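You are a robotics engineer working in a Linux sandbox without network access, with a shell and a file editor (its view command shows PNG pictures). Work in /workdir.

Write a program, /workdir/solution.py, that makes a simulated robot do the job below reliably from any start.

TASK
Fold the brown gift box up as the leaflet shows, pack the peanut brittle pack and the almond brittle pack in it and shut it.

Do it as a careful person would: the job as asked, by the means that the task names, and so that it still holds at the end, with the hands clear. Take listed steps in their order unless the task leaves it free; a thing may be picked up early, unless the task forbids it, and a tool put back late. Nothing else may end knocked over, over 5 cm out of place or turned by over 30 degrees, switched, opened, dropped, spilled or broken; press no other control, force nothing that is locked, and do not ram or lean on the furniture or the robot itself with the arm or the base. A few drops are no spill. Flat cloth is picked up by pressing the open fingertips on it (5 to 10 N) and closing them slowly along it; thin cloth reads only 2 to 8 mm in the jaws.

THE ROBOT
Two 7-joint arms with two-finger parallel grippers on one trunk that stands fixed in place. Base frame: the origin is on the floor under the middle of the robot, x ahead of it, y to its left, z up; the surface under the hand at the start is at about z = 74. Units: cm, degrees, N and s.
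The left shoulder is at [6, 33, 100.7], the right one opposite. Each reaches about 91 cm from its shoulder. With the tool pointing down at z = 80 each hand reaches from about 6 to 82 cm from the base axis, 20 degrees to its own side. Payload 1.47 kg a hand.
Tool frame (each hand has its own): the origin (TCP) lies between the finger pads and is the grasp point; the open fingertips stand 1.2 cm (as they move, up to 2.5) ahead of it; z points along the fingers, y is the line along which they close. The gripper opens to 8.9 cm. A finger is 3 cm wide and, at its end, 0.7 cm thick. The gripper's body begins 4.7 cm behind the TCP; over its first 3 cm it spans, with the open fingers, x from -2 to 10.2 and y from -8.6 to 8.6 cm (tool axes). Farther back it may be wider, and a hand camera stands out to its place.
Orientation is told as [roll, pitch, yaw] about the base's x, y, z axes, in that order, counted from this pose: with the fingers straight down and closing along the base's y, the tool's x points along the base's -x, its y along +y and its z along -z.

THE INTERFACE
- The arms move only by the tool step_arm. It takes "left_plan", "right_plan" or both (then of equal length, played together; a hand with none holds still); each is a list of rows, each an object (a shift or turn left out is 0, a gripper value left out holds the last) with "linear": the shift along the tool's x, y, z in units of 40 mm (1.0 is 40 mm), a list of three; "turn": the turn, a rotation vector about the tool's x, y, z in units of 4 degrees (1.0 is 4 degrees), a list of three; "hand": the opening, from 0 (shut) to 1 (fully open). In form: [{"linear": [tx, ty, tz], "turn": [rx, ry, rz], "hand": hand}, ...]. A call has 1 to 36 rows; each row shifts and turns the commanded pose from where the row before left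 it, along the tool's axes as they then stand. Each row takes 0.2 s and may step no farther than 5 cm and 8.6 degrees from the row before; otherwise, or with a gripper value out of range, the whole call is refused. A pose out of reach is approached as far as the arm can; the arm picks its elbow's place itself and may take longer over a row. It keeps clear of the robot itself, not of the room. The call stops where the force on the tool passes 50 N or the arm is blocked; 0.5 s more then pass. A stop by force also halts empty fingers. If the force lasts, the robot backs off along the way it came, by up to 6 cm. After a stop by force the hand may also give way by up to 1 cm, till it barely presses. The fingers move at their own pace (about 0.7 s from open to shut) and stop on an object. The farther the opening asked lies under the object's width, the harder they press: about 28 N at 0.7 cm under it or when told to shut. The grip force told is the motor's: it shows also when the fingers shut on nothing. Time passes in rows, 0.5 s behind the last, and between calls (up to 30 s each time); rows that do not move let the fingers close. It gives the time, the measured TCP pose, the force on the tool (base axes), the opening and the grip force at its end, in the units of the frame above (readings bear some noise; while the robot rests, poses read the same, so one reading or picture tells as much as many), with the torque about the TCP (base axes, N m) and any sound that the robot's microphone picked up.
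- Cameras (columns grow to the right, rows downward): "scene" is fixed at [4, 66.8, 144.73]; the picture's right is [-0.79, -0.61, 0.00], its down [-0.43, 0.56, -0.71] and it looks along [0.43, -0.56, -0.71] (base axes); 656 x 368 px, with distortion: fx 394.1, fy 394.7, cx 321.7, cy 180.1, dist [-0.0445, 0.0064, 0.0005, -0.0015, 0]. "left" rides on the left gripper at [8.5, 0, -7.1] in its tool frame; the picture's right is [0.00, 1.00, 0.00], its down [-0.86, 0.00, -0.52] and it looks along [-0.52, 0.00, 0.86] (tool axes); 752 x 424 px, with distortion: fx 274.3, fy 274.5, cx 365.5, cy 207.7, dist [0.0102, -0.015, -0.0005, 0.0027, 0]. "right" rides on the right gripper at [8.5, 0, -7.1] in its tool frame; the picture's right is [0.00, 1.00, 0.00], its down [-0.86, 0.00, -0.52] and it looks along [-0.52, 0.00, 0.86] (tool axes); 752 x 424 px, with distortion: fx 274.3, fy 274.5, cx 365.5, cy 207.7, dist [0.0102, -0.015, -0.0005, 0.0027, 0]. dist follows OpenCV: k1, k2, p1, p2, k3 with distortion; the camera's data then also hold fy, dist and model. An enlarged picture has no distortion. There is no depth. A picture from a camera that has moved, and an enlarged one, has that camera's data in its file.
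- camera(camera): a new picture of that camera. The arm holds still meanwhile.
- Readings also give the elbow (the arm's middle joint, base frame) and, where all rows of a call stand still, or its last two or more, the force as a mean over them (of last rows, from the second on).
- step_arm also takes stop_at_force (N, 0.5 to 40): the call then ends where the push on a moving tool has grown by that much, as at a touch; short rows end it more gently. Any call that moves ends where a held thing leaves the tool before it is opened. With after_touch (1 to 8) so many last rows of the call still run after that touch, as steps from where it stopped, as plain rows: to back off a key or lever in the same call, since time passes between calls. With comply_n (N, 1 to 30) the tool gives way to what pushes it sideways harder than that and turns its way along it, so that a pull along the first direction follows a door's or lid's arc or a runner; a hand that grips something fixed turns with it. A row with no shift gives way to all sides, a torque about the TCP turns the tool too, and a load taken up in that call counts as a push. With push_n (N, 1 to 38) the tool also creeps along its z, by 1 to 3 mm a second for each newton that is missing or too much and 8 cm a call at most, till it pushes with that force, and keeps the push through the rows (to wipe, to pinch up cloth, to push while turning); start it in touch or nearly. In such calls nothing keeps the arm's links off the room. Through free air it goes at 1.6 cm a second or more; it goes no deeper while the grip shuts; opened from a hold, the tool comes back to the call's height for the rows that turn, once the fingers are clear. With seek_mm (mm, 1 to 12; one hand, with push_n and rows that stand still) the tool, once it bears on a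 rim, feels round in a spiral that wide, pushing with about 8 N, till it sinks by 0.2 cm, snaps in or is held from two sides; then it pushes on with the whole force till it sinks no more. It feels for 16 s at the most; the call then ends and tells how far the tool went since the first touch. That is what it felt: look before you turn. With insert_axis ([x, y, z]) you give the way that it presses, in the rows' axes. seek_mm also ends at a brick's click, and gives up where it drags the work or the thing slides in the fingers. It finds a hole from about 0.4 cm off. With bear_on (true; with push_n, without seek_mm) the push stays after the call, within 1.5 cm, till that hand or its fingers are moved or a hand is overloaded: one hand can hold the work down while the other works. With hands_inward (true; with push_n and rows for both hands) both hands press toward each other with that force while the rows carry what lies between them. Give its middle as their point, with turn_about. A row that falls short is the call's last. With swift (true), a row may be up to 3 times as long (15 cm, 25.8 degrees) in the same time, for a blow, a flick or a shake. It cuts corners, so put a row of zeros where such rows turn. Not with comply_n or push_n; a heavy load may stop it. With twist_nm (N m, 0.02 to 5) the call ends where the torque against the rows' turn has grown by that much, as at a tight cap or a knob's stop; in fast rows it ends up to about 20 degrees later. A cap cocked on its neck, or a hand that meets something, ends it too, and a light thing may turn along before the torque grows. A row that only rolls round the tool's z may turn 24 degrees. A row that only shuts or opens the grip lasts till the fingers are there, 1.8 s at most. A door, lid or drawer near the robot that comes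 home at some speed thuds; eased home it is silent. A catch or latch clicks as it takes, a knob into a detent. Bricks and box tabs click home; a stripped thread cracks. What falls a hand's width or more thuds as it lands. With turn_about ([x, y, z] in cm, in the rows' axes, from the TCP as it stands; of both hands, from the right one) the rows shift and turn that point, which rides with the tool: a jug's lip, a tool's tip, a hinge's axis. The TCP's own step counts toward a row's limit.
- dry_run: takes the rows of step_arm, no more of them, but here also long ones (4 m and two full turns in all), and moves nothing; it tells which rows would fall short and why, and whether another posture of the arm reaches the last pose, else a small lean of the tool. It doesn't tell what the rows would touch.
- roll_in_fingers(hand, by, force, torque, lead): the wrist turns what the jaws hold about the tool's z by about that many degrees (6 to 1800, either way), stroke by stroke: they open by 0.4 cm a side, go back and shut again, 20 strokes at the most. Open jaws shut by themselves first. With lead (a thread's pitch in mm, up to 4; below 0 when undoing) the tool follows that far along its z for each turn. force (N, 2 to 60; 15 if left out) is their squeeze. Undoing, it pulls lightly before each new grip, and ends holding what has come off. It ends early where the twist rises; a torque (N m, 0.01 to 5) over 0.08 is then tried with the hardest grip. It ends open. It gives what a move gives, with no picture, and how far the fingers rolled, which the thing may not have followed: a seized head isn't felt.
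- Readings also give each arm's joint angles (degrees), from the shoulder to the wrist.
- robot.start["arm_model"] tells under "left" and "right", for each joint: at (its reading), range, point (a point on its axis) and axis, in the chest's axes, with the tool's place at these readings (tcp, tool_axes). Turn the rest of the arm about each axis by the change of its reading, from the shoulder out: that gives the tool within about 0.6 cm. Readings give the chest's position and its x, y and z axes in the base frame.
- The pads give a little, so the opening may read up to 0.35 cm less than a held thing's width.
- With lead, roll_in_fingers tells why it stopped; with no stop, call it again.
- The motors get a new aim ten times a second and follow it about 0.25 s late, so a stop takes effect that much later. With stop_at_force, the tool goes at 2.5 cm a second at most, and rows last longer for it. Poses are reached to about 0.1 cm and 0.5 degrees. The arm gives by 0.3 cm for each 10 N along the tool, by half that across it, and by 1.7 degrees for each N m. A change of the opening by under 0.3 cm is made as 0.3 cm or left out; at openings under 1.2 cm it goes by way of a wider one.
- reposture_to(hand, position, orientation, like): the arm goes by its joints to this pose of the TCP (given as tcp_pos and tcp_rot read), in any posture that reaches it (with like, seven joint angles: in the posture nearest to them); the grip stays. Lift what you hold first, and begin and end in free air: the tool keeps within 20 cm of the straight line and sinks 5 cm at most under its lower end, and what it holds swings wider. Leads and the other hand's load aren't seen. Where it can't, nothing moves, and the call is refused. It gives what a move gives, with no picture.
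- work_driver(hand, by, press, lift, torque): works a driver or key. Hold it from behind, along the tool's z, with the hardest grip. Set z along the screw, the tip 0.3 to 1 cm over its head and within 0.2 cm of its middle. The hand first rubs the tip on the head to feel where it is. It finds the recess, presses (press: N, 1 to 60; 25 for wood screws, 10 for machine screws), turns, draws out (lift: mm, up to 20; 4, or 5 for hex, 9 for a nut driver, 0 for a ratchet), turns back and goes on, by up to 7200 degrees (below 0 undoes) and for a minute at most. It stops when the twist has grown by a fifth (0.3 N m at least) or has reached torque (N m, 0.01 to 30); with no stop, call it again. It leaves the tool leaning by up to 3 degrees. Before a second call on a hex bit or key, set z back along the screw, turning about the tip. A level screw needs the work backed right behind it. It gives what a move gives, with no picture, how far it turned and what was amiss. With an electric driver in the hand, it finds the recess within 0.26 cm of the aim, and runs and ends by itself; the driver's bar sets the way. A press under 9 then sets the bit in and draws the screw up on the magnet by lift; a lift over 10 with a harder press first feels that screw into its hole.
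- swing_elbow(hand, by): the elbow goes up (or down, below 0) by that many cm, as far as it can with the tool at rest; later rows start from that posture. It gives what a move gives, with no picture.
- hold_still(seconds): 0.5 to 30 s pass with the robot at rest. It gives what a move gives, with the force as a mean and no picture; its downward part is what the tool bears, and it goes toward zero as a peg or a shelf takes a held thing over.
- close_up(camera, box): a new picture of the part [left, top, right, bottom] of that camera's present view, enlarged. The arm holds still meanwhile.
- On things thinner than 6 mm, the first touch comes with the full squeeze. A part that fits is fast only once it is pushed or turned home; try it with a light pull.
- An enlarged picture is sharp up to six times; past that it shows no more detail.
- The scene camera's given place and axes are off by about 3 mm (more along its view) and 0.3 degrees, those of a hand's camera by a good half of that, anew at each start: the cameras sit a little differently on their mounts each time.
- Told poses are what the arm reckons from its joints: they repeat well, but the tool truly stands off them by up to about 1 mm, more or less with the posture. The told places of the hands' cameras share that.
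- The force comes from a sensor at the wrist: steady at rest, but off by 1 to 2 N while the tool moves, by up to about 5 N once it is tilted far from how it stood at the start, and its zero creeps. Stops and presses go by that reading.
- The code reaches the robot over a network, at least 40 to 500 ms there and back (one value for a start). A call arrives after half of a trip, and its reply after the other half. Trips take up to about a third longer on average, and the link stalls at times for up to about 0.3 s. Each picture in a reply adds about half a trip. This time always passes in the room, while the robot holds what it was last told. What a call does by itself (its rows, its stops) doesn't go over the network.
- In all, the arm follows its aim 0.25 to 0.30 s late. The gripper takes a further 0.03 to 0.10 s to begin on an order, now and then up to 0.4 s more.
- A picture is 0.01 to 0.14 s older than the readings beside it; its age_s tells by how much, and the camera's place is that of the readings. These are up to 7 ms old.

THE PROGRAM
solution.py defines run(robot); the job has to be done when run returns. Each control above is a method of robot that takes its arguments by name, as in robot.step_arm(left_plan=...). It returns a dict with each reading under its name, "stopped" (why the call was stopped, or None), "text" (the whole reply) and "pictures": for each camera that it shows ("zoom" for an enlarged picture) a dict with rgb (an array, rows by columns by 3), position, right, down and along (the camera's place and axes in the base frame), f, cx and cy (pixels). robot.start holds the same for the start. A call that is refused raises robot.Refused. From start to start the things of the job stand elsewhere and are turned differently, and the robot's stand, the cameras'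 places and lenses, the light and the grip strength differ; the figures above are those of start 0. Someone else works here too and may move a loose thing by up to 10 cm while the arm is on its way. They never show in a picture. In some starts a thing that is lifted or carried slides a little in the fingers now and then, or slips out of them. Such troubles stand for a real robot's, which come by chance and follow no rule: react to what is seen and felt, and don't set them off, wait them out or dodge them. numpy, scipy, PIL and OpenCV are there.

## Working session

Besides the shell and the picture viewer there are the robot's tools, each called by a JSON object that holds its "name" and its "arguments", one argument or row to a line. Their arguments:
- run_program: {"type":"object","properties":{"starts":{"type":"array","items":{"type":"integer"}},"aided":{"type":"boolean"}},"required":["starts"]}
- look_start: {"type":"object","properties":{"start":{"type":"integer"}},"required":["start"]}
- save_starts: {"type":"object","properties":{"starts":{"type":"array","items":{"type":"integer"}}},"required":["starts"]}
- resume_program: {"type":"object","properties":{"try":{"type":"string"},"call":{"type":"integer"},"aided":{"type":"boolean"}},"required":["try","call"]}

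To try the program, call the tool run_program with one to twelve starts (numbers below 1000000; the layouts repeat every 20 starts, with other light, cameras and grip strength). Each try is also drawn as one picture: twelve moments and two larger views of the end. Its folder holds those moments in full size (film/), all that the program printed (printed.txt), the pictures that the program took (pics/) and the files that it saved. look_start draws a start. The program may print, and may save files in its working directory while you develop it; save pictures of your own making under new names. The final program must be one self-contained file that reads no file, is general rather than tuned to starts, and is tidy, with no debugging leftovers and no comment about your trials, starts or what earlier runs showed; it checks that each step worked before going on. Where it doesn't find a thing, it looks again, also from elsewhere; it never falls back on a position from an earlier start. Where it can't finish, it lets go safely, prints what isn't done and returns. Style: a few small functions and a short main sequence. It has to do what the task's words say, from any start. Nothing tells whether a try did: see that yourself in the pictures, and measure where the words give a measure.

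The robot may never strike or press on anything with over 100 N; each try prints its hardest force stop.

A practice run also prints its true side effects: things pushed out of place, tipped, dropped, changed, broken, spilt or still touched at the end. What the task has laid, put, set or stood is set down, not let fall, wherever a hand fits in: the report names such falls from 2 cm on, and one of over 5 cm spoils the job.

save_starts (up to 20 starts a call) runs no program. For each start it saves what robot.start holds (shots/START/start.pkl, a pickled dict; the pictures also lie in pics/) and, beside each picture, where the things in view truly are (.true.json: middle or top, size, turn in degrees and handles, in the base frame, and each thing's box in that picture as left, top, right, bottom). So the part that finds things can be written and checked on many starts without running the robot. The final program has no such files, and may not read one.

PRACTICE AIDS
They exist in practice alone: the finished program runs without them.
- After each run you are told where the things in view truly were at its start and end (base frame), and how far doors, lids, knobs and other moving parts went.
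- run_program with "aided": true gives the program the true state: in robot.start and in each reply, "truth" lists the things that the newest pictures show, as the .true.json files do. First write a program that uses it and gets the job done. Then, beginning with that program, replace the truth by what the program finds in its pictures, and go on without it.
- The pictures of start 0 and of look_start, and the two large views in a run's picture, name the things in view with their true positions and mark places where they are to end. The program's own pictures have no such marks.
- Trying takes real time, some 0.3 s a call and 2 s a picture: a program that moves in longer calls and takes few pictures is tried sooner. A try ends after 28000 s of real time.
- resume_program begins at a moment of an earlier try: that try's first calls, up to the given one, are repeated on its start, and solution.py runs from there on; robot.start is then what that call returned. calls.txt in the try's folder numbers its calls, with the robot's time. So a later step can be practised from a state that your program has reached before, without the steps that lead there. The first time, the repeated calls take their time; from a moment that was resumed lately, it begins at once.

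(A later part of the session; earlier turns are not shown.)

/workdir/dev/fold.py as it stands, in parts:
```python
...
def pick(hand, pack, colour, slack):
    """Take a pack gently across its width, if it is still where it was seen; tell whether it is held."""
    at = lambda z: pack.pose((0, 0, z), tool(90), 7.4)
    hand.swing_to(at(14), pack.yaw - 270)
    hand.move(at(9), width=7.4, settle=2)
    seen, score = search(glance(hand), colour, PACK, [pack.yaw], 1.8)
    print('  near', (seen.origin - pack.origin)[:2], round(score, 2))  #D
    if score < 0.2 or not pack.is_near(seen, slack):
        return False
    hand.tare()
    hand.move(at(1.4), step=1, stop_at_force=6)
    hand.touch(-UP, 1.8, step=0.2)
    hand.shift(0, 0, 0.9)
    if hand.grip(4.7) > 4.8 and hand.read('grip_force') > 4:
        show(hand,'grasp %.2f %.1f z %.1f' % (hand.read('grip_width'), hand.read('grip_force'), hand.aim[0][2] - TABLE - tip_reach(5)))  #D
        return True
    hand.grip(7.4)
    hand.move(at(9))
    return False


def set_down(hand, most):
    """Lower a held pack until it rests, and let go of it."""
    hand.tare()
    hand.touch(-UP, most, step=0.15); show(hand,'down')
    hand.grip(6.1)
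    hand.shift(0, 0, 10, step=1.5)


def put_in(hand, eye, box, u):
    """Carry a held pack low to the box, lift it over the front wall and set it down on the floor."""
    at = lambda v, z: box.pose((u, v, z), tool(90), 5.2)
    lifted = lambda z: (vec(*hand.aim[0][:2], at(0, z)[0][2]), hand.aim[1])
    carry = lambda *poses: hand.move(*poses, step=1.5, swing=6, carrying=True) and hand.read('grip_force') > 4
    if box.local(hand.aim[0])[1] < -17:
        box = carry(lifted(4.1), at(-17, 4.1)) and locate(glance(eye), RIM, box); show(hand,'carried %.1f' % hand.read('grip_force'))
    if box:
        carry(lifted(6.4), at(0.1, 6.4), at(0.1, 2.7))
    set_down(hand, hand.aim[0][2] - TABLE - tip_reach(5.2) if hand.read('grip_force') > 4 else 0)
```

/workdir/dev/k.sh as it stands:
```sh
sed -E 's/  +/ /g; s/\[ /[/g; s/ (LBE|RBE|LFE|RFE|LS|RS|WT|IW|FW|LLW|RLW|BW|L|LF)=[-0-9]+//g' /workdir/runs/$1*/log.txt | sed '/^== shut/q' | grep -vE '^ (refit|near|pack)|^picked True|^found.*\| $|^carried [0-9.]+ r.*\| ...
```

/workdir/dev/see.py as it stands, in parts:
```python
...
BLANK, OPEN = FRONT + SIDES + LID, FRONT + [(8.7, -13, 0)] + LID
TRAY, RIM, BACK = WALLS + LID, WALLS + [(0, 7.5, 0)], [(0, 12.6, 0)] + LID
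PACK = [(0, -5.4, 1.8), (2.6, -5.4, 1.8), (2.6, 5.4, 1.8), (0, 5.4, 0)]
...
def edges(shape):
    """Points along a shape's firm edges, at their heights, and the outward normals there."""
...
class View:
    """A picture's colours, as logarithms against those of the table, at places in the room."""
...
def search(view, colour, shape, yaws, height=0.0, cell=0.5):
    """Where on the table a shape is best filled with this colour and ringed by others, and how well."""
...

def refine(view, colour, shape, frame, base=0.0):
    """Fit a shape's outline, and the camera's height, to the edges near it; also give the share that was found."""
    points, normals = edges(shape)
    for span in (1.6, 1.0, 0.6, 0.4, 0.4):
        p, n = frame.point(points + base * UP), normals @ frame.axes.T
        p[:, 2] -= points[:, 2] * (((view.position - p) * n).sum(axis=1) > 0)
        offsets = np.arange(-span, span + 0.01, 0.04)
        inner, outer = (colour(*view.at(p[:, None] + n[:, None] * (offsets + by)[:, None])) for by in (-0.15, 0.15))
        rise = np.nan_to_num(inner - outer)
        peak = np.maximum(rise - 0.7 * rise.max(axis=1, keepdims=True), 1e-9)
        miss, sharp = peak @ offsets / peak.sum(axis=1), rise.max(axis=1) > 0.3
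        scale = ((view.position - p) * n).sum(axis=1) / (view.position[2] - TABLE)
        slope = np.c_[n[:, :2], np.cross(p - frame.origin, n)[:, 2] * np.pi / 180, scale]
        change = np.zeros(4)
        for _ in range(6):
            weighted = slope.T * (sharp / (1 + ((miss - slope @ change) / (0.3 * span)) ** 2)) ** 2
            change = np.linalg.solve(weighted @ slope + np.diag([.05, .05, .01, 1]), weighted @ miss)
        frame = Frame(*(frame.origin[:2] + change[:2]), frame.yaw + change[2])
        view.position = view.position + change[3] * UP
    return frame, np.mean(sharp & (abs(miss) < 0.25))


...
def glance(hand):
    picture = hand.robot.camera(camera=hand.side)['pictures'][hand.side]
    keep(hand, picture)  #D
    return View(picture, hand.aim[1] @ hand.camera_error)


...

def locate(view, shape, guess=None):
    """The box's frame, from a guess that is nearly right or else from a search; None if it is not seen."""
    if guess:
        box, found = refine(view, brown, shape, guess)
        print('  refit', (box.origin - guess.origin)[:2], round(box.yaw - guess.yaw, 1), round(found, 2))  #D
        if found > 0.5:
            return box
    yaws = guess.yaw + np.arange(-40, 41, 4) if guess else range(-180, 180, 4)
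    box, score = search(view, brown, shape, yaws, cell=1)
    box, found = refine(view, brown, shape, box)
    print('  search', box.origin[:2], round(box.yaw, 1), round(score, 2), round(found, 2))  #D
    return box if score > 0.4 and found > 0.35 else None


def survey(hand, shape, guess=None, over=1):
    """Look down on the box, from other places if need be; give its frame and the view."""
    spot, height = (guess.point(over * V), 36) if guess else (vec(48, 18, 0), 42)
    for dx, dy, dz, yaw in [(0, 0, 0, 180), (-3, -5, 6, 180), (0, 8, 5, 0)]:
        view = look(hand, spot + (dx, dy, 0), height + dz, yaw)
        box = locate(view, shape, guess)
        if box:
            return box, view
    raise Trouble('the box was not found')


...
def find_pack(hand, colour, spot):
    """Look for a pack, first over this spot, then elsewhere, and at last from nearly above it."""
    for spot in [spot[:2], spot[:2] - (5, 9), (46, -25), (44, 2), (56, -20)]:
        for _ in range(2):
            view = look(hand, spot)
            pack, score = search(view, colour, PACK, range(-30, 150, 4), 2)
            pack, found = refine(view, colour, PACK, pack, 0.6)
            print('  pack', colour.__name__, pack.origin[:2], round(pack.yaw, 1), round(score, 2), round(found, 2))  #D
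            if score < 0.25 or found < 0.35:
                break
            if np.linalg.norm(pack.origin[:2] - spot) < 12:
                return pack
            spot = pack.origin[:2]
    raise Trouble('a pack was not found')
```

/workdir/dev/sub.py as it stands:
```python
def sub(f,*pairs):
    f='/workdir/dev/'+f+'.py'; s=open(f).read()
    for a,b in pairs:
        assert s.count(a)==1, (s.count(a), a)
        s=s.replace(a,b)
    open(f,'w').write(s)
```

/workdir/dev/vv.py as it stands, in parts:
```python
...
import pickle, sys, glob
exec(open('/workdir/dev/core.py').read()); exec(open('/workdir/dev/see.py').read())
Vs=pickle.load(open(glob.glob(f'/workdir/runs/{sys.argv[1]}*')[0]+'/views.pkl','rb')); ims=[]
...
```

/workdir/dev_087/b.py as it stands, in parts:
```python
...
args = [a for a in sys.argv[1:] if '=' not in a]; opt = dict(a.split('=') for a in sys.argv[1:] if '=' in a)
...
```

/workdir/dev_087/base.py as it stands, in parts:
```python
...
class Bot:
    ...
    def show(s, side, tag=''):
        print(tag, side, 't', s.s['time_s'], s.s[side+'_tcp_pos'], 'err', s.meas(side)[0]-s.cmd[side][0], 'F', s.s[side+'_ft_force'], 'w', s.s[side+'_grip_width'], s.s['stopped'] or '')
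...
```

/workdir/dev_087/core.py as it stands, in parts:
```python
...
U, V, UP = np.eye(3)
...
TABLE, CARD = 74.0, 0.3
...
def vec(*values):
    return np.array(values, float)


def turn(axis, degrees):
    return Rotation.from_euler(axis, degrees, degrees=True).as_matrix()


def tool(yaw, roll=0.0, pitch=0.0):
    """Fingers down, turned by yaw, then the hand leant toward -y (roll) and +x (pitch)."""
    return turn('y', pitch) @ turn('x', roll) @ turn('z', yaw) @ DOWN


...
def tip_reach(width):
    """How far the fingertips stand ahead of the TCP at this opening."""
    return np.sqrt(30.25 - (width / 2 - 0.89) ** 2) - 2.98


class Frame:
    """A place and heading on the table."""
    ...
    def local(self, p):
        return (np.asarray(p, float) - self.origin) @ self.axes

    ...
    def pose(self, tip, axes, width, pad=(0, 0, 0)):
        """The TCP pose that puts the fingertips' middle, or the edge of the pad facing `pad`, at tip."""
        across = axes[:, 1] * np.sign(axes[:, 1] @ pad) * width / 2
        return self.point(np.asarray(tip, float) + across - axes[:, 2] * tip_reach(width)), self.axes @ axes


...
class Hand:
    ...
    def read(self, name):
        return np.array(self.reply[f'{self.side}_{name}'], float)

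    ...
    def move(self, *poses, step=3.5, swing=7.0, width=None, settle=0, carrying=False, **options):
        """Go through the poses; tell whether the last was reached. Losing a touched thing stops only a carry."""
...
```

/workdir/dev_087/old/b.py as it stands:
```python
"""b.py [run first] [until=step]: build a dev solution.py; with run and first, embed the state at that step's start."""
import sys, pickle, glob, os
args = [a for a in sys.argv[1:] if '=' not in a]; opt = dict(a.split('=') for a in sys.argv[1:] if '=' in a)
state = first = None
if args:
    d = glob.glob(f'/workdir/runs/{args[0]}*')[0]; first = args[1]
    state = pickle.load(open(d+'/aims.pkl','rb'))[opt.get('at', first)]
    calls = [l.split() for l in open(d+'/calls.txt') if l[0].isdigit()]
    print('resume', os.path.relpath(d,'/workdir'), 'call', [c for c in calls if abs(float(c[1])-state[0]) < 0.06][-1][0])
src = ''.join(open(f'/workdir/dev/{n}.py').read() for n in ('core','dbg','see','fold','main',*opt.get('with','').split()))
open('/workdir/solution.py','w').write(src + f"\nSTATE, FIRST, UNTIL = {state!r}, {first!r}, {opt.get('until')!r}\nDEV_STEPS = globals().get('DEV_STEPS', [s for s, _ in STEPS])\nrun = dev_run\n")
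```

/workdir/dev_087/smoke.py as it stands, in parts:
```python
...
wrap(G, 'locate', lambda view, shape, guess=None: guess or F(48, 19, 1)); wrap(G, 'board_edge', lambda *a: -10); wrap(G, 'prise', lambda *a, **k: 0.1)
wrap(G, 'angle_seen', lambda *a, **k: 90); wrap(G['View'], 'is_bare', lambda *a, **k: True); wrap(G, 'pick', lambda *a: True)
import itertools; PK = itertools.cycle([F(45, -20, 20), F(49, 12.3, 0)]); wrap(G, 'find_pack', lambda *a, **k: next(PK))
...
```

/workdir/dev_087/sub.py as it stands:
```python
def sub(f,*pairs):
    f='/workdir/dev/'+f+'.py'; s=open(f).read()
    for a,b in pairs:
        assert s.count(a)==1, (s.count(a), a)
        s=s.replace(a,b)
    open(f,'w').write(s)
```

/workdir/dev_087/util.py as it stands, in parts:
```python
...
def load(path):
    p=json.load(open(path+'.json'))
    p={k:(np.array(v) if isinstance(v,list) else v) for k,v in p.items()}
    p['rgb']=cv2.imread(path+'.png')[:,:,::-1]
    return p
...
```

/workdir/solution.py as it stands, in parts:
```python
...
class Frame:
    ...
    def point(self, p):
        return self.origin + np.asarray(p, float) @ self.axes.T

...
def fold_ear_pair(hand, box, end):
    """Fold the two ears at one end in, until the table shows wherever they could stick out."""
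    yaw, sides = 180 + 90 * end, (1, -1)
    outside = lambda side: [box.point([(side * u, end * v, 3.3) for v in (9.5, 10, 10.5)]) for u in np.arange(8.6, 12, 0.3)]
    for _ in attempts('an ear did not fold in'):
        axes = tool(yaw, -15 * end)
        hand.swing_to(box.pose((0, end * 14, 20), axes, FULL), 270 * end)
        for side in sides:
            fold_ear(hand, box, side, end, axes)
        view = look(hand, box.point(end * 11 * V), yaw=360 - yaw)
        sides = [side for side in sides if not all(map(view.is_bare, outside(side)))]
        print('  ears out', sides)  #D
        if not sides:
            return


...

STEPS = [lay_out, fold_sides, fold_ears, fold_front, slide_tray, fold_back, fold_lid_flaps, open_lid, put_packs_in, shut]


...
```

```bash
cd /workdir; sh dev/k.sh 092 | sed -n '4,40p'; tail -2 runs/092*/log.txt
```

```text
fault wall_out
grasp 4.97 9.4 z 1.0 r -1 0 0 w5.0 | P=51.8,-31.6,75.7,142
carried 9.6 r 0 0 -1 w5.0 | P=49.6,-4.5,78.6,0,1
dropped r 0 0 0 w6.5 | P=49.6,2.2,78,0,37
down r 0 0 0 w4.7 | P=49.7,2.1,78,0,37 box=46.2,12.4,0
found r 0 0 0 w6.1 | box=46.2,12.4,1
 in box [4. -10.04] -9.1
fault None
 !! 895.2 right stopped in row 6 (right hand): the force on the tool changed by as muc []
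grasp 5.13 15.5 z 4.9 r 0 0 0 w5.1 | P=50.1,1.8,77.8,-1,33 box=46.2,12.5,1
down r -1 -2 3 w5.0 | P=49.5,11.6,79.5,1,6 box=44.7,20.1,10
found r 8 8 -29 w6.1 | P=49.8,9.9,77.7,10,33 box=44.6,20.1,10
 search [45.27 15.59] 9.2 0.53 0.55
 in box [3.46 -5.89] -0.0
fault None
grasp 4.91 8.1 z 0.2 r 0 0 1 w4.9 | 
down r -2 -2 3 w5.0 | P=48.6,17.1,77.8,9,31
 in box [4.03 -1.79] 7.4
fault None
 !! 975.4 right stopped in row 7 (right hand): the force on the tool changed by as muc []
grasp 4.97 9.7 z 3.9 r 1 1 2 w5.0 | P=48.9,17.5,77.8,17,30
down r -1 -1 2 w5.0 | P=48.1,19.4,76.9,10,19 box=44.5,20.2,10
found r 0 -2 -3 w6.1 | P=48.1,19.5,75.2,10
 in box [3.46 0.97] 0.9
 in box [-7.79 -42.96] 131.5
fault off
grasp 4.97 9.0 z 1.0 r 0 0 0 w5.0 | 
regripped r 0 0 1 w5.0 | 
carried 9.7 r 0 0 -1 w5.0 | A=44,3,78.8,10,1
down r 0 -1 4 w5.0 | A=41.1,20,75.2,10
found r 0 0 1 w6.1 | A=41.1,19.9,75.2,10 P=48.3,19.6,75.2,10
 in box [-3.27 3.75] -0.7
fault None
grasp 4.97 9.7 z 1.4 r 0 -1 0 w5.0 | A=41,19.9,75.2,9 box=44.4,20.2,10
down r 2 2 0 w5.0 | A=41.7,16.5,77.7,10,29
found r 2 2 -9 w6.1 | P=48.3,19.5,75.2,10 box=44.4,20.1,10
 in box [-3.57 -0.67] -4.5
<run_path>.Trouble: the box was not found
```

```bash
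cd /workdir; cat > /tmp/e.py <<'E'
exec(open('/workdir/dev/sub.py').read())
s=open('/workdir/dev/fold.py').read()
a=s.index('def put_in')
s=s[:a]+'''def put_in(hand, eye, box, u):
    """Carry a held pack low to the box, lift it over the front wall and set it down on the floor."""
    at = lambda v, z: box.pose((u, v, z), tool(90), 5.2)
    lifted = lambda z: (vec(*hand.aim[0][:2], at(0, z)[0][2]), hand.aim[1])
    height = lambda: hand.aim[0][2] - TABLE - tip_reach(5.2)
    holds = lambda: hand.read('grip_force') > 4
    carry = lambda *poses, **options: hand.move(*poses, step=1.5, swing=6, carrying=True, **options) and holds()
    clear = max(height() + 5.4, 6.2)
    if box.local(hand.aim[0])[1] < -17:
        box = carry(lifted(4.1), at(-17, 4.1)) and locate(glance(eye), RIM, box); show(hand,'carried %.1f' % hand.read('grip_force'))
    if box and carry(lifted(clear), at(0.1, clear)):
        carry(at(0.1, 2.7), stop_at_force=6)
    set_down(hand, height() if holds() else 0)
'''
open('/workdir/dev/fold.py','w').write(s)
s=open('/workdir/dev/see.py').read()
a=s.index('def locate'); b=s.index('def survey')
s=s[:a]+'''def locate(view, shape, guess=None):
    """The box's frame, from a guess that is nearly right or else from a search; None if it is not seen."""
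    box, found = refine(view, brown, shape, guess) if guess else (None, 0)
    if guess: print('  refit', (box.origin - guess.origin)[:2], round(box.yaw - guess.yaw, 1), round(found, 2))  #D
    if found < 0.7:
        yaws = guess.yaw + np.arange(-40, 41, 4) if guess else range(-180, 180, 4)
        other, score = search(view, brown, shape, yaws, edges(shape)[0][:, 2].min(), cell=1)
        other, share = refine(view, brown, shape, other)
        print('  search', other.origin[:2], round(other.yaw, 1), round(score, 2), round(share, 2))  #D
        if score > 0.3 and share > max(found, 0.35):
            return other
    return box if found > 0.5 else None


'''+s[b:]
open('/workdir/dev/see.py','w').write(s)
E
python3 /tmp/e.py
cat > dev/t_loc.py <<'E'
"""Offline: re-find the box from wrong guesses in saved views."""
import pickle, glob, sys, builtins, collections
from multiprocessing import Pool
exec(open('/workdir/dev/core.py').read()); exec(open('/workdir/dev/see.py').read())
print = lambda *a: None
def one(d):
    rng = np.random.default_rng(1); S = pickle.load(open(d+'/aims.pkl','rb')); out = []
    names = sorted(S, key=lambda n: S[n][0]); count = collections.Counter()
    for v in pickle.load(open(d+'/views.pkl','rb')):
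        if v['side'] != 'left' or not v['truth']: continue
        step = [n for n in names if S[n][0] <= v['t']][-1]; k = count[step]; count[step] += 1
        shape = {'slide_tray': TRAY, 'put_packs_in': RIM, 'open_lid': RIM if k < 3 else 0, 'shut': RIM if k < 3 else 0, 'fold_lid_flaps': BACK if k == 0 else 0}.get(step)
        t = v['truth']; t = t['things'] if isinstance(t, dict) else t
        b = [x for x in t if x['name'] == 'brown gift box']
        if not shape or not b: continue
        T = Frame(*b[0]['centre'][:2], b[0]['yaw'])
        for r in (0, 2, 3, 4, 7, 10):
            a = rng.choice([np.pi / 2, -np.pi / 2, rng.uniform(0, 6.3)])
            f = locate(View(v['pic'], v['err']), shape, Frame(T.origin[0] + r * np.cos(a), T.origin[1] + r * np.sin(a), T.yaw + rng.uniform(-1, 1) * r))
            out.append((f'{step}{min(k, 9) if step != "put_packs_in" else ""}', r, np.linalg.norm(f.origin - T.origin) if f else -1, d[-12:], v['t']))
    return out
R = sum(Pool(6).map(one, sum((glob.glob(f'/workdir/runs/{p}*') for p in sys.argv[1:]), [])), [])
for key in sorted({x[0] for x in R}):
    for name, f in (('right guess', lambda r: r == 0), ('wrong guess', lambda r: r > 0)):
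        e = np.array([x[2] for x in R if x[0] == key and f(x[1])])
        builtins.print(f'{key} {name}: n={len(e)} none={np.sum(e < 0)} >1cm={np.sum(e > 1)} max={e.max():.1f}', end=' | ')
    builtins.print()
builtins.print([(x[0], x[1], round(x[2], 1), x[3], x[4]) for x in R if x[2] > 1][:8])
E
time python3 dev/t_loc.py 087 088 092
```

```text
fold_lid_flaps0 right guess: n=20 none=20 >1cm=0 max=-1.0 | fold_lid_flaps0 wrong guess: n=100 none=100 >1cm=0 max=-1.0 | 
open_lid0 right guess: n=20 none=0 >1cm=0 max=0.3 | open_lid0 wrong guess: n=100 none=47 >1cm=19 max=23.4 | 
open_lid1 right guess: n=20 none=0 >1cm=0 max=0.3 | open_lid1 wrong guess: n=100 none=31 >1cm=46 max=22.2 | 
open_lid2 right guess: n=20 none=0 >1cm=0 max=0.2 | open_lid2 wrong guess: n=100 none=5 >1cm=67 max=23.7 | 
put_packs_in right guess: n=112 none=0 >1cm=0 max=0.5 | put_packs_in wrong guess: n=560 none=466 >1cm=14 max=6.1 | 
shut0 right guess: n=21 none=0 >1cm=0 max=0.5 | shut0 wrong guess: n=105 none=84 >1cm=6 max=5.1 | 
shut1 right guess: n=21 none=0 >1cm=0 max=0.3 | shut1 wrong guess: n=105 none=30 >1cm=61 max=33.9 | 
shut2 right guess: n=21 none=0 >1cm=0 max=0.2 | shut2 wrong guess: n=105 none=98 >1cm=0 max=0.1 | 
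slide_tray0 right guess: n=20 none=0 >1cm=0 max=0.2 | slide_tray0 wrong guess: n=100 none=0 >1cm=0 max=0.2 | 
slide_tray1 right guess: n=20 none=0 >1cm=0 max=0.2 | slide_tray1 wrong guess: n=100 none=0 >1cm=0 max=0.2 | 
[('open_lid1', 2, np.float64(3.2), 's/087_start2', 924.9), ('open_lid1', 4, np.float64(3.2), 's/087_start2', 924.9), ('open_lid2', 3, np.float64(3.1), 's/087_start2', 935.5), ('open_lid2', 4, np.float64(3.1), 's/087_start2', 935.5), ('open_lid2', 7, np.float64(22.3), 's/087_start2', 935.5), ('open_lid2', 10, np.float64(21.1), 's/087_start2', 935.5), ('shut1', 3, np.float64(22.6), 's/087_start2', 1158.5), ('shut1', 4, np.float64(22.6), 's/087_start2', 1158.5)]
real	1m7.315s
user	2m1.159s
sys	0m6.879s
```

```bash
cd /workdir; cat > dev/t_loc.py <<'E'
"""Offline: re-find the box from wrong guesses in saved views."""
import pickle, glob, sys, builtins, collections, os
from multiprocessing import Pool
exec(open('/workdir/dev/core.py').read()); exec(open('/workdir/dev/see.py').read())
if os.environ.get('X'): exec(open(os.environ['X']).read())
cv2.setNumThreads(1)
print = lambda *a: None
def one(d):
    rng = np.random.default_rng(1); S = pickle.load(open(d+'/aims.pkl','rb')); out = []
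    names = sorted(S, key=lambda n: S[n][0]); count = collections.Counter()
    for v in pickle.load(open(d+'/views.pkl','rb')):
        if v['side'] != 'left' or not v['truth']: continue
        step = [n for n in names if S[n][0] < v['t']][-1]; k = count[step]; count[step] += 1
        shape = {'lay_out': BLANK if k == 0 else 0, 'slide_tray': TRAY if k < 3 else 0, 'put_packs_in': RIM if k in (0, 1, 5) else 0, 'open_lid': RIM if k < 3 else 0, 'shut': RIM if k < 3 else 0, 'fold_lid_flaps': BACK if k == 0 else 0}.get(step)
        t = v['truth']; t = t['things'] if isinstance(t, dict) else t
        b = [x for x in t if x['name'] == 'brown gift box']
        if not shape or not b: continue
        T = Frame(*b[0]['centre'][:2], b[0]['yaw'])
        for r in (0, 3, 5, 10):
            a = rng.choice([np.pi / 2, -np.pi / 2, rng.uniform(0, 6.3)])
            g = Frame(T.origin[0] + r * np.cos(a), T.origin[1] + r * np.sin(a), T.yaw + rng.uniform(-1, 1) * r)
            f = locate(View(v['pic'], v['err']), shape, None if shape is BLANK and r == 10 else g)
            out.append((f'{step[:8]}{k}', r, np.linalg.norm(f.origin - T.origin) if f else -1, d[-12:], v['t'], refine(View(v['pic'], v['err']), brown, shape, T)[1] if r == 0 else 0))
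    return out
R = sum(Pool(4).map(one, sum((glob.glob(f'/workdir/runs/{p}*') for p in sys.argv[1:]), [])), [])
for key in sorted({x[0] for x in R}):
    e = [np.array([x[2] for x in R if x[0] == key and (x[1] > 0) == w]) for w in (0, 1)]; sh = [x[5] for x in R if x[0] == key and x[1] == 0]
    builtins.print(f'{key} {min(sh):.2f}-{max(sh):.2f}', *[f'{np.sum(x < 0)}n{np.sum(x > 1)}w/{len(x)}' for x in e], end='; ')
builtins.print()
E
cat > /tmp/B.py <<'E'
def search(view, colour, shape, yaws, height=0.0, cell=0.5):
    x, y = np.mgrid[5:95:cell, -70:80:cell]
    seen = colour(*view.at(np.stack([x, y, x * 0 + TABLE + height], axis=-1)))
    seen = np.float32(np.nan_to_num(2 * seen - 1))
    (points, normals), best = edges(shape), (None, -1)
    reach = int((np.linalg.norm(points, axis=1).max() + 3) / cell)
    for yaw in yaws:
        kernel = np.zeros((2 * reach + 1,) * 2, np.float32)
        for out in np.linspace(-1.75, 1.75, 8):
            i, j, _ = np.int32((points + out * normals) @ turn('z', yaw).T / cell + reach + 0.5).T
            np.add.at(kernel, (i, j), -np.sign(out))
        score = cv2.filter2D(seen, -1, kernel / (8 * len(points)), borderType=cv2.BORDER_CONSTANT)
        i = np.where((x > 27) & (y < 55), score, -1).argmax()
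        if score.flat[i] > best[1]:
            best = Frame(x.flat[i], y.flat[i], yaw), score.flat[i]
    return best
E
cat /tmp/B.py > /tmp/C.py; echo "RIM = [(0, -7.8, 4.75), (8.75, -7.8, 4.5), (8.75, 1, 0), (0, 1, 0)]" >> /tmp/C.py; echo "RIM = [(0, -7.8, 4.75), (8.75, -7.8, 4.5), (8.75, 1, 0), (0, 1, 0)]" > /tmp/D.py
for X in "" /tmp/B.py /tmp/C.py /tmp/D.py; do echo "== $X"; X=$X python3 dev/t_loc.py 088 2>&1 | tail -3; done
```

```text
== 
fold_lid0 0.83-0.92 0n0w/10 2n7w/30; lay_out0 0.69-1.00 0n0w/10 0n0w/30; open_lid0 0.81-0.86 0n0w/10 8n11w/30; open_lid1 0.81-0.87 0n0w/10 11n10w/30; open_lid2 0.78-0.85 0n0w/10 15n11w/30; put_pack0 0.64-0.88 0n0w/10 28n0w/30; put_pack1 0.64-0.87 0n0w/10 30n0w/30; put_pack5 0.64-0.88 0n0w/10 29n1w/30; shut0 0.82-0.84 0n0w/10 9n21w/30; shut1 0.83-0.84 0n0w/10 30n0w/30; shut2 0.79-0.82 0n0w/10 30n0w/30; slide_tr0 0.89-0.93 0n0w/10 0n0w/30; slide_tr1 0.74-0.86 0n0w/10 0n0w/30; slide_tr2 0.77-0.78 0n0w/10 0n0w/30; 
== /tmp/B.py
fold_lid0 0.83-0.92 0n0w/10 0n0w/30; lay_out0 0.69-1.00 0n0w/10 0n0w/30; open_lid0 0.81-0.86 0n0w/10 0n0w/30; open_lid1 0.81-0.87 0n0w/10 0n0w/30; open_lid2 0.78-0.85 0n0w/10 0n0w/30; put_pack0 0.64-0.88 0n0w/10 0n0w/30; put_pack1 0.64-0.87 0n0w/10 0n0w/30; put_pack5 0.64-0.88 0n0w/10 0n0w/30; shut0 0.82-0.84 0n0w/10 0n5w/30; shut1 0.83-0.84 0n0w/10 0n0w/30; shut2 0.79-0.82 0n0w/10 0n0w/30; slide_tr0 0.89-0.93 0n0w/10 0n0w/30; slide_tr1 0.74-0.86 0n0w/10 0n0w/30; slide_tr2 0.77-0.78 0n0w/10 0n0w/30; 
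== /tmp/C.py
fold_lid0 0.83-0.92 0n0w/10 0n0w/30; lay_out0 0.69-1.00 0n0w/10 0n0w/30; open_lid0 0.79-0.83 0n0w/10 0n0w/30; open_lid1 0.79-0.83 0n0w/10 0n0w/30; open_lid2 0.74-0.82 0n0w/10 1n1w/30; put_pack0 0.88-1.00 0n0w/10 0n0w/30; put_pack1 0.88-1.00 0n0w/10 0n0w/30; put_pack5 0.88-1.00 0n0w/10 0n0w/30; shut0 0.88-0.90 0n0w/10 0n5w/30; shut1 0.88-0.90 0n0w/10 0n0w/30; shut2 0.85-0.88 0n0w/10 0n0w/30; slide_tr0 0.89-0.93 0n0w/10 0n0w/30; slide_tr1 0.74-0.86 0n0w/10 0n0w/30; slide_tr2 0.77-0.78 0n0w/10 0n0w/30; 
== /tmp/D.py
fold_lid0 0.83-0.92 0n0w/10 2n7w/30; lay_out0 0.69-1.00 0n0w/10 0n0w/30; open_lid0 0.79-0.83 0n0w/10 11n6w/30; open_lid1 0.79-0.83 0n0w/10 8n5w/30; open_lid2 0.74-0.82 0n0w/10 24n0w/30; put_pack0 0.88-1.00 0n0w/10 20n1w/30; put_pack1 0.88-1.00 0n0w/10 26n0w/30; put_pack5 0.88-1.00 0n0w/10 13n17w/30; shut0 0.88-0.90 0n0w/10 20n7w/30; shut1 0.88-0.90 0n0w/10 27n0w/30; shut2 0.85-0.88 0n0w/10 30n0w/30; slide_tr0 0.89-0.93 0n0w/10 0n0w/30; slide_tr1 0.74-0.86 0n0w/10 0n0w/30; slide_tr2 0.77-0.78 0n0w/10 0n0w/30; 
```

```bash
cd /workdir; cat > dev/t_b.py <<'E'
import pickle, glob, sys, builtins, collections, os
from multiprocessing import Pool
exec(open('/workdir/dev/core.py').read()); exec(open('/workdir/dev/see.py').read())
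old = search; exec(open('/tmp/B.py').read()); cv2.setNumThreads(1)
def one(d):
    S = pickle.load(open(d+'/aims.pkl','rb')); out = []; names = sorted(S, key=lambda n: S[n][0]); count = collections.Counter()
    for v in pickle.load(open(d+'/views.pkl','rb')):
        step = [n for n in names if S[n][0] < v['t']][-1]; k = count[step]; count[step] += 1
        t = v['truth'] or []; t = t['things'] if isinstance(t, dict) else t; T = {x['name']: Frame(*x['centre'][:2], x['yaw']) for x in t if 'yaw' in x and 'centre' in x}
        err = lambda a, b: np.linalg.norm(a.origin - b.origin); W = lambda: View(v['pic'], v['err'])
        if step == 'put_packs_in' and v['side'] == 'right':
            near = v['pic']['position'][2] < 100
            for c, n in ((red, 'peanut brittle pack'), (green, 'almond brittle pack')):
                if near:
                    if n in T and np.linalg.norm(T[n].origin[:2] - (v['pic']['position'] + 8.5 * np.cross(UP, v['pic']['right']))[:2]) < 2:
                        p, s = search(W(), c, PACK, [T[n].yaw], 1.8); out.append(('near ' + c.__name__, s, err(p, T[n]), 1))
                else:
                    p, s = search(W(), c, PACK, range(-30, 150, 4), 2); p, f = refine(W(), c, PACK, p, 0.6)
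                    out.append((('far ' if n in T else 'absent ') + c.__name__ + ('' if n not in T else ' centred' if np.linalg.norm(T[n].origin[:2] - v['pic']['position'][:2]) < 12 else ' aside'), s, err(p, T[n]) if n in T else 0, f))
        if step == 'lay_out' and 'brown gift box' in T:
            p, s = search(W(), brown, BLANK, range(-180, 180, 4), 0.3, cell=1); p, f = refine(W(), brown, BLANK, p)
            out.append(('blank', s, err(p, T['brown gift box']), f))
        if step == 'shut' and k == 0:
            p, s = search(W(), brown, RIM, np.arange(-40, 41, 4), 4.5, cell=1); p, f = refine(W(), brown, RIM, p); out.append(('rim', s, err(p, T['brown gift box']), f))
    return out
R = sum(Pool(4).map(one, glob.glob('/workdir/runs/08[78]*')), [])
for key in sorted({x[0] for x in R}):
    a = np.array([x[1:] for x in R if x[0] == key]); bad = a[a[:, 1] > 1]
    print(key, len(a), 'score %.2f-%.2f err<=%.1f share %.2f-%.2f' % (a[:, 0].min(), a[:, 0].max(), a[:, 1].max(), a[:, 2].min(), a[:, 2].max()), bad.round(2).tolist()[:4], len(bad))
E
python3 dev/t_b.py; sed -i 's/^builtins.print()$/builtins.print([(x[0], x[1], round(float(x[2]), 1)) for x in R if x[2] > 1][:8])/' dev/t_loc.py; X=/tmp/B.py python3 dev/t_loc.py 087 092 | sed -E 's/[a-z_0-9]+ [-0-9.]+ 0n0w\/[0-9]+ 0n0w\/[0-9]+; //g'
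```

```text
blank 166 score 0.54-0.84 err<=0.5 share 0.69-1.00 [] 0
far green aside 28 score 0.42-0.68 err<=1.7 share 0.61-1.00 [[0.57, 1.7, 0.99]] 1
far green centred 60 score 0.35-0.74 err<=0.7 share 0.61-1.00 [] 0
far red aside 26 score 0.51-0.82 err<=1.5 share 0.69-1.00 [[0.79, 1.01, 0.75], [0.8, 1.23, 0.78], [0.78, 1.03, 0.74], [0.82, 1.51, 0.78]] 9
far red centred 62 score 0.26-0.80 err<=0.4 share 0.76-1.00 [] 0
rim 20 score 0.60-0.81 err<=27.5 share 0.82-0.90 [[0.75, 22.64, 0.85], [0.81, 22.37, 0.9], [0.69, 27.54, 0.87]] 3
put_pack1 0.66-0.79 0n0w/11 0n1w/33; shut0 0.79-0.84 0n0w/11 0n9w/33; [('shut0', 3, 22.6), ('shut0', 5, 22.6), ('shut0', 10, 22.6), ('shut0', 3, 27.5), ('shut0', 5, 27.5), ('shut0', 10, 27.5), ('shut0', 3, 30.2), ('shut0', 5, 30.2)]
```

```bash
cd /workdir; cat > /tmp/e.py <<'E'
exec(open('/workdir/dev/sub.py').read())
s=open('/workdir/dev/see.py').read()
a=s.index('def search'); b=s.index('def refine')
s=s[:a]+'''def search(view, colour, shape, yaws, height, cell=0.5, guess=None):
    """Where on the table a shape's firm edges best have this colour inside and not outside, and how well."""
    x, y = np.mgrid[5:95:cell, -70:80:cell]
    seen = colour(*view.at(np.stack([x, y, x * 0 + TABLE + height], axis=-1)))
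    seen = np.float32(np.nan_to_num(2 * seen - 1))
    allowed = np.hypot(x - guess.origin[0], y - guess.origin[1]) < 14 if guess else (x > 27) & (y < 55)
    (points, normals), best = edges(shape), (None, -1)
    reach = int((np.linalg.norm(points, axis=1).max() + 3) / cell)
    for yaw in yaws:
        kernel = np.zeros((2 * reach + 1,) * 2, np.float32)
        for out in np.linspace(-1.75, 1.75, 8):
            i, j, _ = np.int32((points + out * normals) @ turn('z', yaw).T / cell + reach + 0.5).T
            np.add.at(kernel, (i, j), -np.sign(out))
        score = cv2.filter2D(seen, -1, kernel / (8 * len(points)), borderType=cv2.BORDER_CONSTANT)
        i = np.where(allowed, score, -1).argmax()
        if score.flat[i] > best[1]:
            best = Frame(x.flat[i], y.flat[i], yaw), score.flat[i]
    return best


'''+s[b:]
open('/workdir/dev/see.py','w').write(s)
sub('see',("edges(shape)[0][:, 2].min(), cell=1)","edges(shape)[0][:, 2].min(), 1, guess)"),("if score < 0.25 or found < 0.35:","if score < 0.18 or found < 0.35:"))
E
python3 /tmp/e.py; git -C /workdir status >/dev/null 2>&1; sed -i "s|^old = search; exec(open('/tmp/B.py').read()); ||; s|np.linalg.norm(T\[n\].origin\[:2\] - (v\['pic'\]\['position'\] + 8.5 \* np.cross(UP, v\['pic'\]\['right'\]))\[:2\]) < 2|np.linalg.norm(T[n].origin[:2] - (v['pic']['position'] - 8.5 * np.cross(v['pic']['right'], UP) * np.sign(np.cross(v['pic']['right'], UP) @ -v['pic']['along']))[:2]) < 2|" dev/t_b.py; python3 dev/t_b.py | grep -E 'near|centred'; python3 dev/t_loc.py 087 088 092 | sed -E 's/[a-z_0-9]+ [-0-9.]+ 0n0w\/[0-9]+ 0n0w\/[0-9]+; //g'; grep -h 'pack red' runs/08[78]*/log.txt | awk '{print $(NF-1)}' | sort -n | head -3 | tr '\n' ' '
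```

```text
far green centred 60 score 0.35-0.74 err<=0.7 share 0.61-1.00 [] 0
far red centred 62 score 0.26-0.80 err<=0.4 share 0.76-1.00 [] 0
near green 20 score 0.55-0.71 err<=0.9 share 1.00-1.00 [] 0
near red 21 score 0.64-0.84 err<=1.0 share 1.00-1.00 [] 0
put_pack1 0.64-0.87 0n0w/21 0n1w/63; shut0 0.79-0.84 0n0w/21 0n2w/63; [('shut0', 10, 22.6), ('put_pack1', 3, 8.2), ('shut0', 10, 22.4)]
0.24 0.32 0.36 
```

```bash
cd /workdir; sed -i 's/PACK, \[pack.yaw\], 1.8)/PACK, [pack.yaw], 2.3)/' dev/fold.py; sed -i 's/\[T\[n\].yaw\], 1.8)/[T[n].yaw], 2.3)/' dev/t_b.py; python3 dev/t_b.py | grep near; python3 dev/b.py 088_start214 put_packs_in with=f1
```

```text
near green 20 score 0.65-0.76 err<=0.6 share 1.00-1.00 [] 0
near red 21 score 0.69-0.80 err<=0.5 share 1.00-1.00 [] 0
resume runs/088_start214 call 514
```

{"name": "resume_program", "arguments": {
  "try": "runs/088_start214",
  "call": 514,
  "aided": true
}}

```text
start 214: the program ran to its end; ended at 1154 s after 224 calls; force stops 0; side effects: none; picture: runs/093_start214/film.png
truly, at the start (base frame, cm): brown gift box middle [54.9, 0.3, 74.1], turned -46.0 degrees; peanut brittle pack middle [52.0, -31.7, 75.7], turned 141.0 degrees; brown gift box inside top [55.1, 0.4, 74.3], turned -46.0 degrees; almond brittle pack middle [44.6, -25.9, 75.7], turned 141.0 degrees; brown gift box left front ear middle [40.0, 1.0, 74.1], turned to -0.0 degrees (shut 90.0, open 0.0); brown gift box left side middle [47.3, 8.1, 74.1], turned to 0.0 degrees (shut 90.0, open 0.0); brittle board middle [48.3, -28.8, 74.4], turned 141.0 degrees; brown gift box left back ear middle [54.4, 15.0, 74.1], turned to 0.0 degrees (shut 90.0, open 0.0); brown gift box front wall middle [47.8, -6.6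, 74.1], turned to -0.0 degrees (shut 90.0, open 0.0); brown gift box wall top middle [46.0, -8.4, 74.1], turned to -0.0 degrees (shut 90.0, open 0.0); brown gift box inner wall middle [44.1, -10.2, 74.1], turned to 0.0 degrees (shut 90.0, open 0.0); brown gift box right front ear middle [55.2, -14.6, 74.1], turned to -0.0 degrees (shut 90.0, open 0.0); brown gift box back wall middle [62.0, 7.2, 74.1], turned to -0.0 degrees (shut 90.0, open 0.0); brown gift box left lid wing middle [62.1, 21.1, 74.1], turned to 0.0 degrees (shut 90.0, open 0.0); brown gift box right side middle [62.6, -7.5, 74.1], turned to 0.0 degrees (shut 90.0, open 0.0)
truly, at the end (base frame, cm): brown gift box middle [46.3, 12.0, 74.1], turned 0.0 degrees; brown gift box inside top [46.3, 12.2, 74.3], turned 0.0 degrees; brown gift box left lid wing middle [38.2, 12.5, 76.8], turned to 95.0 degrees (shut 90.0, open 0.0); brown gift box left side middle [37.6, 12.0, 76.4], turned to 89.9 degrees (shut 90.0, open 0.0); brown gift box lid middle [46.3, 12.7, 78.5], turned to 93.7 degrees (shut 90.0, open 0.0); brown gift box wall top middle [46.2, 4.6, 78.7], turned to 90.4 degrees (shut 90.0, open 0.0); brown gift box left back ear middle [40.2, 19.4, 76.4], turned to 89.7 degrees (shut 90.0, open 0.0); brown gift box lid flap middle [46.2, 5.5, 76.6], turned to 85.9 degrees (shut 90.0, open 0.0); brown gift box inner wall middle [46.2, 5.0, 76.4], turned to 88.7 degrees (shut 90.0, open 0.0); brown gift box front wall middle [46.2, 4.3, 76.4], turned to 89.3 degrees (shut 90.0, open 0.0); brown gift box back wall middle [46.3, 19.8, 76.4], turned to 87.3 degrees (shut 90.0, open 0.0); brown gift box right lid wing middle [54.3, 12.4, 76.8], turned to 95.0 degrees (shut 90.0, open 0.0); brittle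 board middle [48.3, -28.8, 74.4], turned 141.0 degrees; brown gift box right side middle [54.9, 11.9, 76.4], turned to 89.3 degrees (shut 90.0, open 0.0)
truly, parts that move: brown gift box left front ear turns from 90 (shut) to 0 (open) degrees: -0 at the start, -0 to 89.6 on the way, 89.6 at the end; brown gift box left side turns from 90 (shut) to 0 (open) degrees: 0 at the start, 0 to 89.9 on the way, 89.9 at the end; brown gift box left back ear turns from 90 (shut) to 0 (open) degrees: 0 at the start, 0 to 95.1 on the way, 89.7 at the end; brown gift box front wall turns from 90 (shut) to 0 (open) degrees: -0 at the start, -0 to 89.4 on the way, 89.3 at the end; brown gift box wall top turns from 90 (shut) to 0 (open) degrees: -0 at the start, -0 to 90.4 on the way, 90.4 at the end; brown gift box inner wall turns from 90 (shut) to 0 (open) degrees: 0 at the start, 0 to 89.3 on the way, 88.7 at the end; brown gift box right front ear turns from 90 (shut) to 0 (open) degrees: -0 at the start, -0 to 89.6 on the way, 89.6 at the end; brown gift box back wall turns from 90 (shut) to 0 (open) degrees: -0 at the start, -0 to 90.6 on the way, 87.3 at the end
```

```bash
cd /workdir; sh dev/k.sh 093 | sed -n '4,40p' | grep -v search; tail -2 runs/093*/log.txt
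```

```text
fault wall_out
grasp 4.97 9.4 z 1.0 r 0 0 0 w5.0 | P=51.9,-31.6,75.7,141
carried 9.4 r 0 0 -1 w5.0 | P=49.7,-4.5,78.6,0,1
dropped r 0 0 0 w6.5 | P=49.6,2.1,78,0,37
down r -1 -1 5 w5.0 | 
found r 0 0 -1 w6.1 | P=49.5,2,77.9,0,37
 in box [3.34 -11.1 ] 0.5
fault None
grasp 4.97 6.7 z 0.2 r 0 -1 0 w5.0 | P=49.4,2.1,77.9,0,36 box=46.2,12.4,0
down r -1 0 4 w5.0 | P=49.5,13.3,78.2,0,36
found r 0 0 1 w6.1 | P=49.5,14.3,75.2,0
 in box [3.24 1.24] -0.3
found r 0 0 1 w6.1 |
 in box [-1.51 -38.55] 141.4
fault off
grasp 4.97 9.2 z 1.0 r 0 0 0 w5.0 | 
regripped r 0 0 1 w5.0 | 
carried 9.3 r 0 0 0 w5.0 | A=42.6,-1.8,78.8,0
down r -1 -2 5 w5.0 | A=42.6,14.9,77.3,0,24 P=49.4,14.4,75.2,0 box=46.1,12.4,0
 in box [-3.51 2.33] 0.5
fault None
 !! 1013.6 right stopped in row 7 (right hand): the force on the tool changed by as muc []
grasp 4.97 9.3 z 4.0 r 0 0 0 w5.0 | A=42.5,14.9,77.3,1,23
down r 0 1 2 w5.0 | A=42.5,12.5,76.1,0,10
found r 0 0 -1 w6.1 | A=42.4,12.6,75.2,0
 in box [-3.61 -0.38] -0.3
== shut 1033 [46. 12.8 -0.2] T 46.1,12.4,0 A=42.4,12.6,75.2,0 P=49.4,14.4,75.2,0
  lid below [6.0] 0.0
== end 1154 [46.1 12.5 -0.3] T 46.3,12,0 A=42.5,12.2,75.2,0 BW=87 FW=89 IW=89 L=94 LBE=90 LF=86 LLW=95 LS=90 P=49.6,13.7,75.2,-1 RBE=90 RLW=95 WT=90 RFE=90 RS=89 LFE=90
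```

```bash
cd /workdir; rm -rf dev_087; cp -r dev dev_093; python3 dev/b.py final=1; python3 - <<'E'
import ast, re, collections
src=open('/workdir/solution.py').read(); t=ast.parse(src)
used=collections.Counter(n.id for n in ast.walk(t) if isinstance(n,ast.Name) and isinstance(n.ctx,ast.Load))+collections.Counter(n.attr for n in ast.walk(t) if isinstance(n,ast.Attribute))
defs=[n.name for n in ast.walk(t) if isinstance(n,(ast.FunctionDef,ast.ClassDef))]+[x.id for n in t.body if isinstance(n,ast.Assign) for x in ast.walk(n.targets[0]) if isinstance(x,ast.Name)]
print('unused', [d for d in defs if not used[d] and d not in ('run','__init__')])
for f in ast.walk(t):
    if isinstance(f,ast.FunctionDef):
        st={n.id for n in ast.walk(f) if isinstance(n,ast.Name) and isinstance(n.ctx,ast.Store)}|{a.arg for a in f.args.args}
        ld={n.id for n in ast.walk(f) if isinstance(n,ast.Name) and isinstance(n.ctx,ast.Load)}
        if st-ld-{'_','self'}: print(f.name, st-ld-{'_','self'})
print('long', [(i+1,len(l)) for i,l in enumerate(src.splitlines()) if len(l)>120])
print([l.strip() for l in src.splitlines() if re.search(r'print\(|open\(|#|truth', l)])
print('longest fn', sorted(((f.end_lineno-f.lineno+1,f.name) for f in ast.walk(t) if isinstance(f,ast.FunctionDef)))[-4:])
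E
sed -i "s/^wrap(G, 'angle_seen'/wrap(G, 'is_raised', lambda *a: True); wrap(G, 'lid_seen', lambda *a: (True, True)); wrap(G, 'angle_seen'/; s/wrap(G, 'pick', lambda \*a: True)/wrap(G, 'pick', lambda *a, **k: True)/" dev/smoke.py; rm -f /tmp/smoke/log.txt; python3 dev/smoke.py | tail -3
```

```text
957 lines; longest 124
unused []
brown {'g'}
red {'b'}
green {'b'}
fold_back {'right'}
long [(551, 124), (934, 121)]
['# ---- Geometry', '# ---- The arms', '# ---- Seeing', '# Right halves of outlines, front to back, as (u, v, height); height 0 starts a stretch that is no firm edge.', '# ---- Handling the card', '# ---- Handling the packs', '# ---- The steps', "print(f'Stopped: {trouble}. Not done:', '; '.join(step.__doc__ for step in STEPS[done:]))", "print('The box is folded, packed and shut.')"]
longest fn [(20, 'refine'), (22, 'move'), (25, 'shut_lid'), (27, 'prise')]
The box is folded, packed and shut.
smoke: calls 750 time 942.4
```

```bash
cd /workdir; cat > /tmp/e.py <<'E'
exec(open('/workdir/dev/sub.py').read())
sub('fold',('''    outside = lambda side: [box.point([(side * u, end * v, 3.3) for v in (9.5, 10, 10.5)]) for u in np.arange(8.6, 12, 0.3)]
''','''    outside = lambda side: [box.point([(side * u, end * v, 3.3) for v in (9.5, 10, 10.5)])
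                            for u in np.arange(8.6, 12, 0.3)]
'''))
sub('main',('''STEPS = [lay_out, fold_sides, fold_ears, fold_front, slide_tray, fold_back, fold_lid_flaps, open_lid, put_packs_in, shut]''',
'''STEPS = [lay_out, fold_sides, fold_ears, fold_front, slide_tray, fold_back, fold_lid_flaps, open_lid,
         put_packs_in, shut]'''))
E
python3 /tmp/e.py; python3 dev/b.py final=1; python3 dev/smoke.py | tail -2; cp solution.py final_v1.py; md5sum solution.py; ls runs | sed 's/.*start//' | sort -nu | tr '\n' ' '
```

```text
959 lines; longest 118
The box is folded, packed and shut.
smoke: calls 750 time 942.4
41bbd9a45945e4156890b3f0c013d1ed  solution.py
0 1 2 3 4 5 6 7 8 9 10 11 12 14 15 16 109 130 151 172 193 214 235 257 278 299 
```

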